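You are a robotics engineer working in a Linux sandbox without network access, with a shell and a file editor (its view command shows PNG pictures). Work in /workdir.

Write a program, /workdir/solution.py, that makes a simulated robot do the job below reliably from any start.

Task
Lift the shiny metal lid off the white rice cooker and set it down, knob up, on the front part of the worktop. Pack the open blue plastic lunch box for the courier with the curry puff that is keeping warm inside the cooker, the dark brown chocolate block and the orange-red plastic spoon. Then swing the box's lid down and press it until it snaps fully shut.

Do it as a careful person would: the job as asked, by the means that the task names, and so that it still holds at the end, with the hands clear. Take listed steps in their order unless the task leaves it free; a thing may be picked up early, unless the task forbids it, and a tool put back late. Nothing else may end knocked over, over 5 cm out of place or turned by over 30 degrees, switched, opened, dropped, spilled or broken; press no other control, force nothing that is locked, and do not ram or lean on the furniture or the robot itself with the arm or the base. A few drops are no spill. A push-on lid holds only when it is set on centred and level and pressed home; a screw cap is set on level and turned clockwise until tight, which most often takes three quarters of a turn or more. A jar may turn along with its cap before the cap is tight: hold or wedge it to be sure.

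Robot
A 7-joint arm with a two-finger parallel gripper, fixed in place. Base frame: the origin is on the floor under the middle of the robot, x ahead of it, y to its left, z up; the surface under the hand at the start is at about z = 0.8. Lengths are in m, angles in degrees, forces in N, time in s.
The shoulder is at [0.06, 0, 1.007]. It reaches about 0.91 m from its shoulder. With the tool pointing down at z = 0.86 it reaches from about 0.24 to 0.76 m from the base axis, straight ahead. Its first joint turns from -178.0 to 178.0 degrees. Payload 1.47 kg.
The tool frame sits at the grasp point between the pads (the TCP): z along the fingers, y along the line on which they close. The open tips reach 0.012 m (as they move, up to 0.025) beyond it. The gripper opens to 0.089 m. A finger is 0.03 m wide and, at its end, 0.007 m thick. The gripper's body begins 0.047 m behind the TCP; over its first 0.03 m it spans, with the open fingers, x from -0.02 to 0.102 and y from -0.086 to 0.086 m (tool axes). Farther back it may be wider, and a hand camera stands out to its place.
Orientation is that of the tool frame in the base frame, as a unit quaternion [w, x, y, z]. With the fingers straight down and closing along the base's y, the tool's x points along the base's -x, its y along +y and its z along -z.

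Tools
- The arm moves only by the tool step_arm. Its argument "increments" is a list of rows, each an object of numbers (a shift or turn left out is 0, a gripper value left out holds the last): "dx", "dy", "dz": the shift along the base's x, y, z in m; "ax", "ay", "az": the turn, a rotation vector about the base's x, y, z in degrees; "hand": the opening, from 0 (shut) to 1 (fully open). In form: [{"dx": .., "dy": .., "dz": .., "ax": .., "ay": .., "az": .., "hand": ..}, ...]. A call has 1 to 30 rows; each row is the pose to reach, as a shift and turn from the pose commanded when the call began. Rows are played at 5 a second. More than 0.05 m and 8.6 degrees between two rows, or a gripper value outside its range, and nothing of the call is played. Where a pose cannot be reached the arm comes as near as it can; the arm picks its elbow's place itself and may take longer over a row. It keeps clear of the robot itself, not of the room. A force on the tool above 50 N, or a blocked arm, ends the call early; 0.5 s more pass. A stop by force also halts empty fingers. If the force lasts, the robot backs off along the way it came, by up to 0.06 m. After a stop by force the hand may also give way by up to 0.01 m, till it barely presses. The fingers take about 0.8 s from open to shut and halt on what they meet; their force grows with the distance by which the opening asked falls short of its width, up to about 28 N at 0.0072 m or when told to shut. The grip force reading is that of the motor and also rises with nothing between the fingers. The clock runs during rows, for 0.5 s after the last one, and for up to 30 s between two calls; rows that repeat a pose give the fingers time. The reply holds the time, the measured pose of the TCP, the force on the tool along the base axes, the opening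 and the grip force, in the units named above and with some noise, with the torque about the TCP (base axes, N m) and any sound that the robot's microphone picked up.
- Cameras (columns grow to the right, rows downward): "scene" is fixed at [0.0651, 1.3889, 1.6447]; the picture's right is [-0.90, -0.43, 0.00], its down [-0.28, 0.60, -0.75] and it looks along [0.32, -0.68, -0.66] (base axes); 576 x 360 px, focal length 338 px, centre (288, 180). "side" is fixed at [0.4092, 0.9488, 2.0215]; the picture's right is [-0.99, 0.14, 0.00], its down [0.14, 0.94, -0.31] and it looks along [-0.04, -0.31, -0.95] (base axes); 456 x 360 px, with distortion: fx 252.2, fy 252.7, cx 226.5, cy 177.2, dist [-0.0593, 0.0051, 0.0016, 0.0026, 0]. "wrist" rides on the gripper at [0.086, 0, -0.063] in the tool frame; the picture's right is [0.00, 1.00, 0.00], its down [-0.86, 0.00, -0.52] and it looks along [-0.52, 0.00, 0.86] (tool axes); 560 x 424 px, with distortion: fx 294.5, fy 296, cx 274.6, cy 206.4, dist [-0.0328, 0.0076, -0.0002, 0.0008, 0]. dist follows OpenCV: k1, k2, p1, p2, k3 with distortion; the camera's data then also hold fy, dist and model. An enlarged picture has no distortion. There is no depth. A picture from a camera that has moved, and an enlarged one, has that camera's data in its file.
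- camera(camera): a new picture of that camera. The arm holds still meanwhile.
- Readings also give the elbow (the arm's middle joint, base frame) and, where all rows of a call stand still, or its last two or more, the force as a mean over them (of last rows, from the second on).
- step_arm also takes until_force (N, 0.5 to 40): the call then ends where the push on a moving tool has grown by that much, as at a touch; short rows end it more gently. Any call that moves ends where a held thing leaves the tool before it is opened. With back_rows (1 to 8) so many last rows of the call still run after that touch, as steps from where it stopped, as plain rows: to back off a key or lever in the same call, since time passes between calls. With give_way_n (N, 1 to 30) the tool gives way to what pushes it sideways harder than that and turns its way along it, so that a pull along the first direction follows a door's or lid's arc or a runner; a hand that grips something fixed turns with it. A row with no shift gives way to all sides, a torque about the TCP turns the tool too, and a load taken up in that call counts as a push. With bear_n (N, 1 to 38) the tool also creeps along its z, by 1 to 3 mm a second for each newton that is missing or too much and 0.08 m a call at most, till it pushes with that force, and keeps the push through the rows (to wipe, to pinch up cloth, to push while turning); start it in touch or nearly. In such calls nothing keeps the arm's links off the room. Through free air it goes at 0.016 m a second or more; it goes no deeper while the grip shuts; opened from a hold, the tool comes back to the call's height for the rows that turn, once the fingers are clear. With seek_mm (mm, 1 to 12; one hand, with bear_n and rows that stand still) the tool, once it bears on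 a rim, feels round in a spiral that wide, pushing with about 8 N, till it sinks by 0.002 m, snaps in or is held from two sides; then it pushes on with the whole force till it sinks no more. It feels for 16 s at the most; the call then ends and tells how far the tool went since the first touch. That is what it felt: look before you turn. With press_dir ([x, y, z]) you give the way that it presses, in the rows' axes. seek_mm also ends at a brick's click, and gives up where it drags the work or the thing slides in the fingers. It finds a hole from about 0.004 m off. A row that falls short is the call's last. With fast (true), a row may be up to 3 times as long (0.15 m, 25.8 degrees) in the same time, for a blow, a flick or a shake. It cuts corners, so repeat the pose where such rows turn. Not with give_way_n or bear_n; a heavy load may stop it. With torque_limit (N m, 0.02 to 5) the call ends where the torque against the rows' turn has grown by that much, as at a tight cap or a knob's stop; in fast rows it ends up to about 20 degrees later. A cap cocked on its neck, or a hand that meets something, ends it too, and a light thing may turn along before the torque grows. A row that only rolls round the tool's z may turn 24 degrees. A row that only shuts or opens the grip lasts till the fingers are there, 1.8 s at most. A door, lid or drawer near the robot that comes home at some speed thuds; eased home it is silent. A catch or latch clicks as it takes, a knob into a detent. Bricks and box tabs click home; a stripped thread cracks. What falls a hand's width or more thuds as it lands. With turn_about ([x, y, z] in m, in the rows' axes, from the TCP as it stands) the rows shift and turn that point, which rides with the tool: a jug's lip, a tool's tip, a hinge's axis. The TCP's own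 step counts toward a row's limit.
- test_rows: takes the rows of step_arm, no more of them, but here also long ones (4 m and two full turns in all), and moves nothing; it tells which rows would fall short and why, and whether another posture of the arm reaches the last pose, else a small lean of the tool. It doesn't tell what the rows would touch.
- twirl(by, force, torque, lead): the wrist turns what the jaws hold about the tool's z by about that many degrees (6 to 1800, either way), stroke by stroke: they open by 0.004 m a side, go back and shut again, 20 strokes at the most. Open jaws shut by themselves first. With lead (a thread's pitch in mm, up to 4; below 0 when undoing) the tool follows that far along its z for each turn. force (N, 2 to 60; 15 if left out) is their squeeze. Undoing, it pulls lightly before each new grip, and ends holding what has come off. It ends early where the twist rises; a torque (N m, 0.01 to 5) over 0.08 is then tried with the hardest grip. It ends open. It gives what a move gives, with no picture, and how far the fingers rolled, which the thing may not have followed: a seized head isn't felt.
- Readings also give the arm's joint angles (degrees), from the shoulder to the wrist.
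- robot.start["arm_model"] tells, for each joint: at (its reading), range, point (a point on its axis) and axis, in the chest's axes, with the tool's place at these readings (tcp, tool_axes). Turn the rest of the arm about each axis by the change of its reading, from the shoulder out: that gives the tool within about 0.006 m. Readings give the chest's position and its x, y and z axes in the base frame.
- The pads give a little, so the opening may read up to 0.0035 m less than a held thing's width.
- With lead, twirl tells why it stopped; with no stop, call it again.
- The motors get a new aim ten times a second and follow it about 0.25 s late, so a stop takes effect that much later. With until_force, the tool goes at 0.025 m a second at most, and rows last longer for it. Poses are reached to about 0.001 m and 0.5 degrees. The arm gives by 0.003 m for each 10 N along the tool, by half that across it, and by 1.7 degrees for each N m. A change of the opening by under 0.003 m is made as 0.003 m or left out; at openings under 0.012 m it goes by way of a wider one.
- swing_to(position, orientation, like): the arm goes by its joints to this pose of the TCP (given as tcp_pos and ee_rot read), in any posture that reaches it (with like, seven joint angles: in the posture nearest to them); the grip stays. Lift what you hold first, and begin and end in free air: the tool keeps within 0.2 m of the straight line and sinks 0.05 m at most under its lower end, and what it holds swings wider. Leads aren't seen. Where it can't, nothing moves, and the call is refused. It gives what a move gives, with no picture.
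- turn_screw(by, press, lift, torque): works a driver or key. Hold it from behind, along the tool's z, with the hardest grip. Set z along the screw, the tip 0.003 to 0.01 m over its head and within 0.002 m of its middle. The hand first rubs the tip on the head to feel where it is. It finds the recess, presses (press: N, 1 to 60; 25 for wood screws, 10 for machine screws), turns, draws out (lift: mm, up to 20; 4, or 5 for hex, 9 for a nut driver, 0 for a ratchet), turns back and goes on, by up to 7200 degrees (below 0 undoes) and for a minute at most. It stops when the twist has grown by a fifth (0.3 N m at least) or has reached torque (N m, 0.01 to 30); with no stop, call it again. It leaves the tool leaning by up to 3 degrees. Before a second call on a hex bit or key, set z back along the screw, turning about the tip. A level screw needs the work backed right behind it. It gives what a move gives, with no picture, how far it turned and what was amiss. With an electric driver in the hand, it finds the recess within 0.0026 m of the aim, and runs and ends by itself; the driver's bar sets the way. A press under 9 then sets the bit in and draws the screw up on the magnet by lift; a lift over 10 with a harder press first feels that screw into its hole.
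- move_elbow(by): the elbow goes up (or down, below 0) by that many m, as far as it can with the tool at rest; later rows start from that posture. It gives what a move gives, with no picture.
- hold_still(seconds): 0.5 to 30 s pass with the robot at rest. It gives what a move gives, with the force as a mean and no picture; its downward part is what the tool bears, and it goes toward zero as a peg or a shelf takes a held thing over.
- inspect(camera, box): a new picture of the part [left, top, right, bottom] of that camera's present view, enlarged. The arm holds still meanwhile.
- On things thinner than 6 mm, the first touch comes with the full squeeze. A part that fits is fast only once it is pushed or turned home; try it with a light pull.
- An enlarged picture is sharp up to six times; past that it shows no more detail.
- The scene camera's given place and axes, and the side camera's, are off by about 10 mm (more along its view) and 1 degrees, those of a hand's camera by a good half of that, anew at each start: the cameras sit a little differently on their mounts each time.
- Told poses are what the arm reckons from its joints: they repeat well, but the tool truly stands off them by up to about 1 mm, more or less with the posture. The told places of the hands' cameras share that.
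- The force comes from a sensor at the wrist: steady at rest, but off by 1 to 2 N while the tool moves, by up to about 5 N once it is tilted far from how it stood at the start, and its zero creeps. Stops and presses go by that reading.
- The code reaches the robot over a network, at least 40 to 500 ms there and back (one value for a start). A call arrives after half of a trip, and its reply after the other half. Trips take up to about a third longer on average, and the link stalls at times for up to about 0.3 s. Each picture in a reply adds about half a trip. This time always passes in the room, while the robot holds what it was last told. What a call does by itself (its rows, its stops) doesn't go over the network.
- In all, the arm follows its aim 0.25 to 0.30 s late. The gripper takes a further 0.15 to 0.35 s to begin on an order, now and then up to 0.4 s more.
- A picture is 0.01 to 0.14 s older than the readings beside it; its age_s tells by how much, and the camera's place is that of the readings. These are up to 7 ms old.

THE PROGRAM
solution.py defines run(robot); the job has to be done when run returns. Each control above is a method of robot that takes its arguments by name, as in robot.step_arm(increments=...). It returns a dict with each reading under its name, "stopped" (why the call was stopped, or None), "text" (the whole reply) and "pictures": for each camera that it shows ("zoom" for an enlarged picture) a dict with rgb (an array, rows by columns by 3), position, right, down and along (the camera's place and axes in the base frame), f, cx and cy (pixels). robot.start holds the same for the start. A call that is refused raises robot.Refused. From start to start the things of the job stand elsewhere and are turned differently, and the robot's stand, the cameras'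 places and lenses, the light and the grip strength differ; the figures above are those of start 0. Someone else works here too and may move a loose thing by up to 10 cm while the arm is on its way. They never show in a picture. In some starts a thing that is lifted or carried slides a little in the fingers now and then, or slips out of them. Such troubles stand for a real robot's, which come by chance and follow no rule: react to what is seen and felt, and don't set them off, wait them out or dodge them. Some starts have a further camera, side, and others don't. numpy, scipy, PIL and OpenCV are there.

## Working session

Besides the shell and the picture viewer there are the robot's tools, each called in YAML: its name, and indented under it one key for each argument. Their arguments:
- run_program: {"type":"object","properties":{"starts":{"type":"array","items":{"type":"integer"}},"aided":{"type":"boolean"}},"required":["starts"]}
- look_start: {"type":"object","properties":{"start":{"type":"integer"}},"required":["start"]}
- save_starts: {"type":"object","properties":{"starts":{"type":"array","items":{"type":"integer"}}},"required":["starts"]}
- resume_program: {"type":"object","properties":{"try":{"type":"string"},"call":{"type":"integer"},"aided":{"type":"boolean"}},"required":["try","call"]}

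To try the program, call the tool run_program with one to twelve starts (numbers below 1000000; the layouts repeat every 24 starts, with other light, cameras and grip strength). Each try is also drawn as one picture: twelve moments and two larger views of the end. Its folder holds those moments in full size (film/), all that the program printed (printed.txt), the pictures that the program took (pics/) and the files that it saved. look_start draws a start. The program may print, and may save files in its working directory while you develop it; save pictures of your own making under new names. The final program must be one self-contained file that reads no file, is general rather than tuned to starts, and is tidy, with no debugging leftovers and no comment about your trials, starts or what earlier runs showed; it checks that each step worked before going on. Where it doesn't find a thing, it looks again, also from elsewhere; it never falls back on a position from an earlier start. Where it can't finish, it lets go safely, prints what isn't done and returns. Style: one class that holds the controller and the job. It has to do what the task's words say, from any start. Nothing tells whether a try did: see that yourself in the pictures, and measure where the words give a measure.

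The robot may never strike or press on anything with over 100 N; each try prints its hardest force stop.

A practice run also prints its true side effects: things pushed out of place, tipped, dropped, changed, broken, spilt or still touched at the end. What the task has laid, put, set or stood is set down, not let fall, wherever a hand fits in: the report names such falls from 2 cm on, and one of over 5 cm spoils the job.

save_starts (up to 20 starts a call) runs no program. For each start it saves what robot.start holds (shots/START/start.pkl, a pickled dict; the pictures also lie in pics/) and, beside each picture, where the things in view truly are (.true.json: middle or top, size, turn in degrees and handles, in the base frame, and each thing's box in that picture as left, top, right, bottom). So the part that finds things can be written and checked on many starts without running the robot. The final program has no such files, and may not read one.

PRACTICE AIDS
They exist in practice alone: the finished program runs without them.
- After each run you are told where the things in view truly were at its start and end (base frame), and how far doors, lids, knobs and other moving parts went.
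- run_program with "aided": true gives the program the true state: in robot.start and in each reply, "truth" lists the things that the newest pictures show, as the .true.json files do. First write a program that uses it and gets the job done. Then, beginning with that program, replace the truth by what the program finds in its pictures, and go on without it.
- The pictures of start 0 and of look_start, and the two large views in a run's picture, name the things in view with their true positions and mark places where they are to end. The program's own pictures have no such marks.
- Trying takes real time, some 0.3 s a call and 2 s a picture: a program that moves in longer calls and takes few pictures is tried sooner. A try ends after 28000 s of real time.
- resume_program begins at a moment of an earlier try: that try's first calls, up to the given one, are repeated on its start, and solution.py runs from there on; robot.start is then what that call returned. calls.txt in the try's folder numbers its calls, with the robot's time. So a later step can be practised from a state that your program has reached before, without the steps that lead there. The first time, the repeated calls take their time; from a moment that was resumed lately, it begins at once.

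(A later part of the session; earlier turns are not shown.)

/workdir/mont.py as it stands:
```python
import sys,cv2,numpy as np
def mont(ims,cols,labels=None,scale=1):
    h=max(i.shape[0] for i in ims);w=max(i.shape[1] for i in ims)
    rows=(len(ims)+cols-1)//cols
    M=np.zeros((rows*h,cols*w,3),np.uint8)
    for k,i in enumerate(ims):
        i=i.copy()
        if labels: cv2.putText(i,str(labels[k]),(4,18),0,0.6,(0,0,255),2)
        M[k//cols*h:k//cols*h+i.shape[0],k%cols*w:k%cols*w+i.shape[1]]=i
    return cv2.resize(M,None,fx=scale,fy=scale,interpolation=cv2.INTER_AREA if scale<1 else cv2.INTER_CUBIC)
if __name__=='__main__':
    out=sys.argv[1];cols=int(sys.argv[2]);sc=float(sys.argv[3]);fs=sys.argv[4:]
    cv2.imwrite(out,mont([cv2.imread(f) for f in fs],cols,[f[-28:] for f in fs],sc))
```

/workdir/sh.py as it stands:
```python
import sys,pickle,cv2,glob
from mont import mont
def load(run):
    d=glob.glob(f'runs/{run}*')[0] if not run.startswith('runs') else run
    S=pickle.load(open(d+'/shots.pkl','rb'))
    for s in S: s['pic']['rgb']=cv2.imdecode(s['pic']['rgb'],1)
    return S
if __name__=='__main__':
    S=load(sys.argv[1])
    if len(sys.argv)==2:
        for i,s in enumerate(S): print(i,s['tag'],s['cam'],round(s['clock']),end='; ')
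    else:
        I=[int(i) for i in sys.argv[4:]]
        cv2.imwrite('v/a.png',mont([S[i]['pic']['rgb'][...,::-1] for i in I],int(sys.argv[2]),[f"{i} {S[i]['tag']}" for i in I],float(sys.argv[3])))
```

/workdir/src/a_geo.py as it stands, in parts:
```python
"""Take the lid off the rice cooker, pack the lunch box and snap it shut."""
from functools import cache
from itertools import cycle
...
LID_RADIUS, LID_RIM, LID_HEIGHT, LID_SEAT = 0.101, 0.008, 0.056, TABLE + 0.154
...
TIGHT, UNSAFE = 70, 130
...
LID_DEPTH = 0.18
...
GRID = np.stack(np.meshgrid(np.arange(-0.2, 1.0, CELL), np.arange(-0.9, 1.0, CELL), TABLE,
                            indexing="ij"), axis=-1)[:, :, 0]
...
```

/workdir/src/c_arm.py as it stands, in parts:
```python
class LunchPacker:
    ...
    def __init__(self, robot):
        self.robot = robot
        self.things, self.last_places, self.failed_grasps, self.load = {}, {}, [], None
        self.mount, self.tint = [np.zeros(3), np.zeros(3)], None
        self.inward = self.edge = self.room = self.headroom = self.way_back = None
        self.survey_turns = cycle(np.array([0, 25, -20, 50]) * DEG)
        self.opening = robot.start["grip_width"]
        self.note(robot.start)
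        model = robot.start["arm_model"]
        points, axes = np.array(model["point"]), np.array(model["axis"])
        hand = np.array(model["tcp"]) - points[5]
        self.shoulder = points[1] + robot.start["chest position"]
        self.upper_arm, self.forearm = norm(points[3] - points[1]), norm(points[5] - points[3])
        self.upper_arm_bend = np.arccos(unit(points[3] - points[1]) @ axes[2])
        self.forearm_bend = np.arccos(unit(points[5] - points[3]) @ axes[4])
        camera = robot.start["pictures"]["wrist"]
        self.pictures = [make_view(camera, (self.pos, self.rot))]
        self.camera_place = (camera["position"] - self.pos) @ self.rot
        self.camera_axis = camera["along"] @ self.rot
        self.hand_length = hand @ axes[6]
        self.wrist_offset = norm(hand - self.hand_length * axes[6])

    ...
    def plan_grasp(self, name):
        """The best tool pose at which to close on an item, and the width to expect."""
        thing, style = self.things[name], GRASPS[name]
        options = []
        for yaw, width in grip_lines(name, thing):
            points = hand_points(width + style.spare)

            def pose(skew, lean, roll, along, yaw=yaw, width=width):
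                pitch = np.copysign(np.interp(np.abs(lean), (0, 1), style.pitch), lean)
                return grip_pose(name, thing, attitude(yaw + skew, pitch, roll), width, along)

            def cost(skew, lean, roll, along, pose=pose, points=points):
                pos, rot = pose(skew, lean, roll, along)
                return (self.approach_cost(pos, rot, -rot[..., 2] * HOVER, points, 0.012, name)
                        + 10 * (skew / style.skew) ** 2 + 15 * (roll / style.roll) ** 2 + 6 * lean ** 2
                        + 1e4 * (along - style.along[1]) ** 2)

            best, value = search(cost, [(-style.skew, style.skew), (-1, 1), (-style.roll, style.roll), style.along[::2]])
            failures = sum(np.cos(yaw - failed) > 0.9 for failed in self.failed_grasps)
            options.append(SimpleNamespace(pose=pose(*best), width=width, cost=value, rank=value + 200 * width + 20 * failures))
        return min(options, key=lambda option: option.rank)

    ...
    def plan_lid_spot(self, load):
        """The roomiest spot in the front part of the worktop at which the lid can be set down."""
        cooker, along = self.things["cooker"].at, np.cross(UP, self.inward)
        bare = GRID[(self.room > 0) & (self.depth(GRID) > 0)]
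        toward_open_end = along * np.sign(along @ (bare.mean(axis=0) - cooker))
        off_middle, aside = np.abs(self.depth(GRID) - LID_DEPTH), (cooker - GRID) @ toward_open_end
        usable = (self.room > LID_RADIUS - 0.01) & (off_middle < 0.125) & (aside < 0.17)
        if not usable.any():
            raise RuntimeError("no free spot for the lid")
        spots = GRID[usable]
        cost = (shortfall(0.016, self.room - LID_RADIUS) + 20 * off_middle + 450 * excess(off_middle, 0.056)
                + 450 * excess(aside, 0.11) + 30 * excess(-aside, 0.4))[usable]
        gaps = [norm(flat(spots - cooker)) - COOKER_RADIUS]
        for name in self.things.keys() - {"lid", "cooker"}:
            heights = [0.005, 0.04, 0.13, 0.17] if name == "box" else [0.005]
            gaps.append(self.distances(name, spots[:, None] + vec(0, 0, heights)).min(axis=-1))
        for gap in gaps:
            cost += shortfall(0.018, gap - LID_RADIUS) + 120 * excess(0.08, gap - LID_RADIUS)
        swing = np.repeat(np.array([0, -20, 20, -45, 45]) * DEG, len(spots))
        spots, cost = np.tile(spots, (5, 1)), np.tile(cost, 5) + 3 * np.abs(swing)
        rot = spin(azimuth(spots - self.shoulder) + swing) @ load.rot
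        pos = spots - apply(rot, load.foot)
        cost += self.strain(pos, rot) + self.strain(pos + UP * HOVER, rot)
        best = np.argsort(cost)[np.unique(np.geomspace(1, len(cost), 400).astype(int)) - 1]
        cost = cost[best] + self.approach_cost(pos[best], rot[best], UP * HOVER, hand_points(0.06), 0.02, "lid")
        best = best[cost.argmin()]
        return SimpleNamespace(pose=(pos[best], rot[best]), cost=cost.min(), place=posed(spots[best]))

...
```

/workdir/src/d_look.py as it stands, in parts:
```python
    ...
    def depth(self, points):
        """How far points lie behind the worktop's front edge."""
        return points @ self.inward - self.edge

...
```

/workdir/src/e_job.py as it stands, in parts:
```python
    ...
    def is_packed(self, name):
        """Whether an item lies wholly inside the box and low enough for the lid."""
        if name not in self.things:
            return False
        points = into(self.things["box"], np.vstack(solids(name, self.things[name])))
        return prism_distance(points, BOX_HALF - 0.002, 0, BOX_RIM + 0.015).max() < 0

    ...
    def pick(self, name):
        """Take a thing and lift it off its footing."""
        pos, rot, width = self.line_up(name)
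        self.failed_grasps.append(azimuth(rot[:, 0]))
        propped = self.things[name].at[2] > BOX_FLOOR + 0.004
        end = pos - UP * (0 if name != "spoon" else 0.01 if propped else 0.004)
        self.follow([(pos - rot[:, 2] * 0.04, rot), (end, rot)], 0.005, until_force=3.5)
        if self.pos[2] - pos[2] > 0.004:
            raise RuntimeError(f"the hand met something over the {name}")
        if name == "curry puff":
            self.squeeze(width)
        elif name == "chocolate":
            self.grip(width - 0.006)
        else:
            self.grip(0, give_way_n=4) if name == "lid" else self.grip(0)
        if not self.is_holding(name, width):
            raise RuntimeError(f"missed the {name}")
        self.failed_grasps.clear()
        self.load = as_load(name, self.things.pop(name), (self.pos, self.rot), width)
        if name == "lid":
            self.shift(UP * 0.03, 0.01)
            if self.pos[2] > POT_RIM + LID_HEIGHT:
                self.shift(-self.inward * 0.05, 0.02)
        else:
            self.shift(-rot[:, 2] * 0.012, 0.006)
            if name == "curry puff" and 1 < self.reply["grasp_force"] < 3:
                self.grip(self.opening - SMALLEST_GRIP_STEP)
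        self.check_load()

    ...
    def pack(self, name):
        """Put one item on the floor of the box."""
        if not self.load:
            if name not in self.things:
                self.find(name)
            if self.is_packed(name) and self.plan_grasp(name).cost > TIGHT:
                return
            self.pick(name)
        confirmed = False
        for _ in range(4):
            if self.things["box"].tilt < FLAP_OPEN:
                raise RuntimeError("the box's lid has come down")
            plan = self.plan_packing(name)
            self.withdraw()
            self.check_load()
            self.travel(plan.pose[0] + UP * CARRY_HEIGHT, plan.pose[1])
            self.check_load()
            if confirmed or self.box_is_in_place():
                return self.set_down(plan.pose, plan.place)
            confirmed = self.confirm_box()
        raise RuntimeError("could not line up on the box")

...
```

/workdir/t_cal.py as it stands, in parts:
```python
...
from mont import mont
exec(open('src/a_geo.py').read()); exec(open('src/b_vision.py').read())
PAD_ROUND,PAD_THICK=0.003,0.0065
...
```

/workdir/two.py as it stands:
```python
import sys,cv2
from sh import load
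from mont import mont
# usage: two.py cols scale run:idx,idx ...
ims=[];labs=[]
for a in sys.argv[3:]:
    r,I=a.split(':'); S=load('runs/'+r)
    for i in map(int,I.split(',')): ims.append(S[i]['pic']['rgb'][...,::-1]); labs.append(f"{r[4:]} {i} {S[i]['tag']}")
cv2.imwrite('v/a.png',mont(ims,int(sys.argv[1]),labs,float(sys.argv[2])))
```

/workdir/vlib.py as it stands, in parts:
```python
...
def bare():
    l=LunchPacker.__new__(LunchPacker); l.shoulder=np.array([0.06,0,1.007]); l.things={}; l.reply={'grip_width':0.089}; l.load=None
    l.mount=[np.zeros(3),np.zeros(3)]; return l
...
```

```bash
cd /workdir && sed -n 92,150p runs/024_start18/log.txt | cut -c1-170
```

```text
  t139 [0.3942, 0.6299, 0.9369] F [0.0, 0.6, 0.4] w 0.0497 0.0 [53, 41, 13, 68, -10, 57, 3] 
  t140 [0.3941, 0.6302, 0.9374] F [0.2, 0.7, 0.4] w 0.0497 0.1 [61, 40, 1, 68, -1, 57, 0] 
TRAVEL 0.6s None
  t142 [0.3943, 0.6301, 0.9372] F [0.0, 0.8, -0.1] w 0.0536 0.0 [60, 40, 1, 67, 0, 57, 0] 
PIC 14 spot chocolate
SEEN chocolate [0.4102 0.6593 0.8   ] 63 0 score 0.93 shown 1.00  d 1 0.1s
  t145 [0.4009, 0.6402, 0.8855] F [0.1, 0.9, 0.3] w 0.0536 0.1 [61, 46, 1, 67, -1, 52, 0] 
PIC 15 spot chocolate
SEEN chocolate [0.4106 0.6591 0.8   ] 63 0 score 0.93 shown 1.00  d 0 0.1s
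  t149 [0.407, 0.6528, 0.8308] F [0.1, 0.3, 0.6] w 0.0536 0.0 [61, 53, 1, 64, -1, 48, 0] 
  t151 [0.4075, 0.6527, 0.8304] F [0.4, 0.7, 0.4] w 0.0256 0.0 [60, 53, 1, 63, -1, 49, 0] 
RECOVER RuntimeError: missed the chocolate
  t153 [0.4075, 0.6527, 0.8304] F [0.1, 0.8, 0.2] w 0.0256 0.1 [60, 53, 1, 63, -1, 49, 0] 
  t155 [0.3965, 0.6314, 0.9306] F [0.0, 0.7, 0.3] w 0.0256 0.1 [60, 41, 2, 67, -1, 56, 0] 
PLAN plan_grasp chocolate cost 1.3 [0.407 0.653 0.831] r 0.74 yaw,lean [  1.   0. -14.] 7.1s
  t165 [0.3952, 0.6288, 0.9373] F [-0.3, 0.8, 0.2] w 0.0256 0.1 [60, 40, 2, 68, -1, 56, 0] 
TRAVEL 0.6s None
  t166 [0.3952, 0.6288, 0.9372] F [0.0, 0.9, 0.3] w 0.0536 0.0 [60, 40, 2, 68, -1, 56, 0] 
PIC 16 spot chocolate
SEEN chocolate [0.4617 0.719  0.8   ] 62 0 score 0.95 shown 0.88 MOVED d 79 0.1s
PLAN plan_grasp chocolate cost 17.7 [0.451 0.703 0.833] r 0.80 yaw,lean [ -2.  -4. -30.] 7.6s
  t177 [0.4182, 0.6584, 0.9283] F [0.2, 1.7, 0.9] w 0.0536 0.2 [63, 38, -1, 80, -5, 31, 7] 
TRAVEL 0.7s None
  t178 [0.4182, 0.6585, 0.9284] F [0.3, 1.8, 0.9] w 0.0536 0.1 [63, 38, -1, 80, -5, 31, 7] 
PIC 17 spot chocolate
SEEN chocolate [0.4619 0.7185 0.8   ] 63 0 score 0.93 shown 1.00  d 1 0.1s
  t182 [0.4347, 0.6789, 0.8821] F [0.1, 1.6, 0.9] w 0.0536 0.1 [62, 47, -1, 72, -6, 29, 7] 
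PIC 18 spot chocolate
SEEN chocolate [0.4621 0.7183 0.8   ] 63 0 score 0.93 shown 1.00  d 0 0.1s
  t185 [0.4438, 0.6922, 0.8541] F [0.1, 1.6, 0.4] w 0.0536 0.0 [62, 54, -1, 66, -6, 30, 6] stopped in row 10: touch
RECOVER RuntimeError: the hand met something over the chocolate
  t187 [0.4439, 0.6922, 0.8545] F [0.0, 1.5, 0.5] w 0.0536 0.1 [62, 54, -1, 66, -6, 30, 6] 
  t189 [0.4186, 0.656, 0.9305] F [0.1, 2.0, 0.8] w 0.0536 0.0 [62, 38, -1, 81, -6, 31, 7] 
PLAN plan_grasp chocolate cost 17.4 [0.451 0.702 0.834] r 0.80 yaw,lean [ -1.  -4. -30.] 7.4s
  t199 [0.4165, 0.658, 0.9278] F [0.0, 1.4, 0.6] w 0.0536 0.0 [63, 38, -1, 80, -7, 31, 8] 
TRAVEL 0.6s None
  t200 [0.4166, 0.6581, 0.928] F [0.1, 1.5, 0.8] w 0.0536 0.1 [63, 38, -1, 80, -7, 31, 8] 
PIC 19 spot chocolate
SEEN chocolate [0.4618 0.7185 0.8   ] 62 0 score 0.93 shown 1.00  d 0 0.1s
  t204 [0.4338, 0.6795, 0.8825] F [0.1, 1.6, 0.8] w 0.0536 0.1 [63, 47, -1, 72, -7, 30, 8] 
PIC 20 spot chocolate
SEEN chocolate [0.462  0.7183 0.8   ] 63 0 score 0.93 shown 1.00  d 0 0.1s
  t207 [0.4439, 0.694, 0.8533] F [-0.4, 1.5, 0.8] w 0.0536 0.1 [62, 54, 0, 65, -7, 30, 7] stopped in row 10: touch
RECOVER RuntimeError: the hand met something over the chocolate
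  t209 [0.4441, 0.6938, 0.853] F [-0.1, 1.3, 0.8] w 0.0536 0.1 [62, 54, 0, 65, -7, 30, 6] 
  t211 [0.4173, 0.6579, 0.9296] F [0.0, 1.6, 0.7] w 0.054 0.0 [62, 38, 0, 80, -7, 31, 7] 
PLAN plan_grasp chocolate cost 64.6 [0.446 0.703 0.836] r 0.80 yaw,lean [177. -13. -29.] 7.2s
  t223 [0.4081, 0.6628, 0.9448] F [-0.1, 1.6, 0.2] w 0.0536 0.1 [53, 39, 14, 77, -30, 38, -73] 
  t227 [0.3996, 0.6693, 0.9297] F [0.0, 0.9, 0.4] w 0.0536 0.1 [49, 43, 24, 74, -46, 43, -145] 
  t229 [0.3998, 0.668, 0.9293] F [-0.1, 1.0, 0.6] w 0.0536 0.0 [66, 40, 0, 76, -24, 37, -156] 
TRAVEL 1.3s None
  t230 [0.3999, 0.668, 0.9291] F [0.1, 1.1, 0.5] w 0.0536 0.2 [66, 40, 0, 76, -24, 37, -156] 
PIC 21 spot chocolate
SEEN chocolate [0.4598 0.7147 0.8   ] 61 0 score 0.92 shown 1.00  d 4 0.1s
  t234 [0.4193, 0.6835, 0.8836] F [-0.2, 0.8, 0.6] w 0.0536 0.0 [65, 48, -1, 69, -25, 36, -153] 
PIC 22 spot chocolate
SEEN chocolate [0.459  0.7146 0.8   ] 60 0 score 0.93 shown 1.00  d 1 0.1s
  t237 [0.4423, 0.6999, 0.837] F [-0.1, 0.9, 0.6] w 0.0536 0.1 [64, 59, 0, 57, -24, 37, -154] 
  t240 [0.4421, 0.6999, 0.8371] F [-0.1, 1.0, 0.4] w 0.0311 12.9 [64, 59, 0, 57, -24, 37, -154] 
```

```bash
cd /workdir && grep -h "PLAN plan_view" runs/024*/log.txt | awk '{for(i=1;i<=NF;i++) if($i=="cost") print $(i+1)}' | sort -n | awk '{a[NR]=$1} END{print NR, a[1], a[int(NR*.25)], a[int(NR*.5)], a[int(NR*.75)], a[int(NR*.9)], a[int(NR*.95)], a[NR]}'; for s in 7 10 14 16 17 18 19 20 21 22 23; do echo $s $(grep "PLAN plan_view" runs/024_start$s/log.txt | awk '{for(i=1;i<=NF;i++) if($i=="cost") printf "%d ", $(i+1)}'); done; ls runs/024_start18
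```

```text
117 -0.0 0.0 0.0 0.0 0.2 0.4 7.5
7 0 0 0 0 0
10 0 0 0 0 0 0
14 0 0 0 0 0
16 0 0 0 0 0
17 0 0 0 0 0 0 7 0 0 0 0 0 0
18 0 0 0 0 0
19 0 0 0 0 0
20 0 0 0 0 0
21 0 0 0 0 0
22 0 0 0 0 0
23 0 0 0 0 0
calls.txt
film
film.png
log.txt
maps.pkl
pics
printed.txt
shots.pkl
solution.py
```

```bash
cd /workdir && python3 two.py 3 0.9 024_start18:17,18,22 && grep -n "" runs/024_start18/calls.txt | sed -n 95,125p | cut -c1-160
```

```text
95:95 229.9 s step_arm
96:96 230.1 s camera
97:97 233.5 s step_arm
98:98 233.8 s camera
99:99 237.4 s step_arm
100:100 239.7 s step_arm
101:101 241.1 s step_arm
102:102 245.2 s step_arm
103:103 249.4 s step_arm
104:104 252.8 s step_arm
105:105 253.1 s camera
106:106 254.4 s step_arm
107:107 257.8 s step_arm
108:108 259.4 s step_arm
109:109 261.4 s step_arm
110:110 269.0 s step_arm
111:111 272.4 s step_arm
112:112 275.6 s step_arm
113:113 277.0 s swing_to
114:114 278.6 s step_arm
115:115 278.9 s camera
116:116 282.3 s step_arm
117:117 282.5 s camera
118:118 286.4 s step_arm
119:119 288.2 s step_arm
120:120 289.6 s step_arm
121:121 293.6 s step_arm
122:122 298.5 s step_arm
123:123 302.5 s step_arm
124:124 302.8 s camera
125:125 304.1 s step_arm
```

View /workdir/v/a.png

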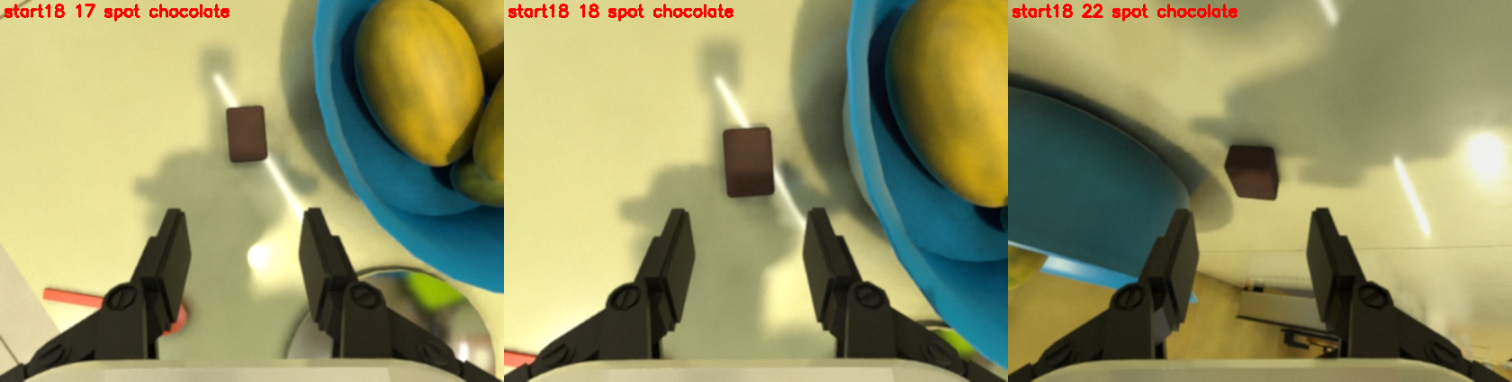

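```bash
cd /workdir && python3 - <<'EOF'
import re
def sub(f,a,b):
    s=open(f).read(); assert s.count(a)==1,(f,a,s.count(a)); open(f,'w').write(s.replace(a,b))
sub('src/c_arm.py','''        bare = GRID[(self.room > 0) & (self.depth(GRID) > 0)]
        toward_open_end = along * np.sign(along @ (bare.mean(axis=0) - cooker))
        off_middle, aside = np.abs(self.depth(GRID) - LID_DEPTH), (cooker - GRID) @ toward_open_end
''','''        off_middle = np.abs(self.depth(GRID) - LID_DEPTH)
        roomy = GRID[(self.room > LID_RADIUS) & (off_middle < 0.06)]
        toward_open_end = along * np.sign(np.sum((roomy - cooker) @ along))
        aside = (cooker - GRID) @ toward_open_end
''')
sub('src/c_arm.py','''self.things, self.last_places, self.failed_grasps, self.load = {}, {}, [], None''','''self.things, self.last_places, self.failed_grasps, self.load = {}, {}, defaultdict(list), None''')
sub('src/c_arm.py','for failed in self.failed_grasps)','for failed in self.failed_grasps[name])')
sub('src/a_geo.py','from functools import cache','from collections import defaultdict\nfrom functools import cache')
sub('src/e_job.py','self.failed_grasps.append(','self.failed_grasps[name].append(')
sub('src/e_job.py','self.failed_grasps.clear()','self.failed_grasps[name].clear()')
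sub('src/e_job.py','if self.is_packed(name) and self.plan_grasp(name).cost > TIGHT:','if self.is_packed(name) and (len(self.failed_grasps[name]) > 3 or self.plan_grasp(name).cost > TIGHT):')
EOF
./build.sh dev
```

```text
(no output)
```

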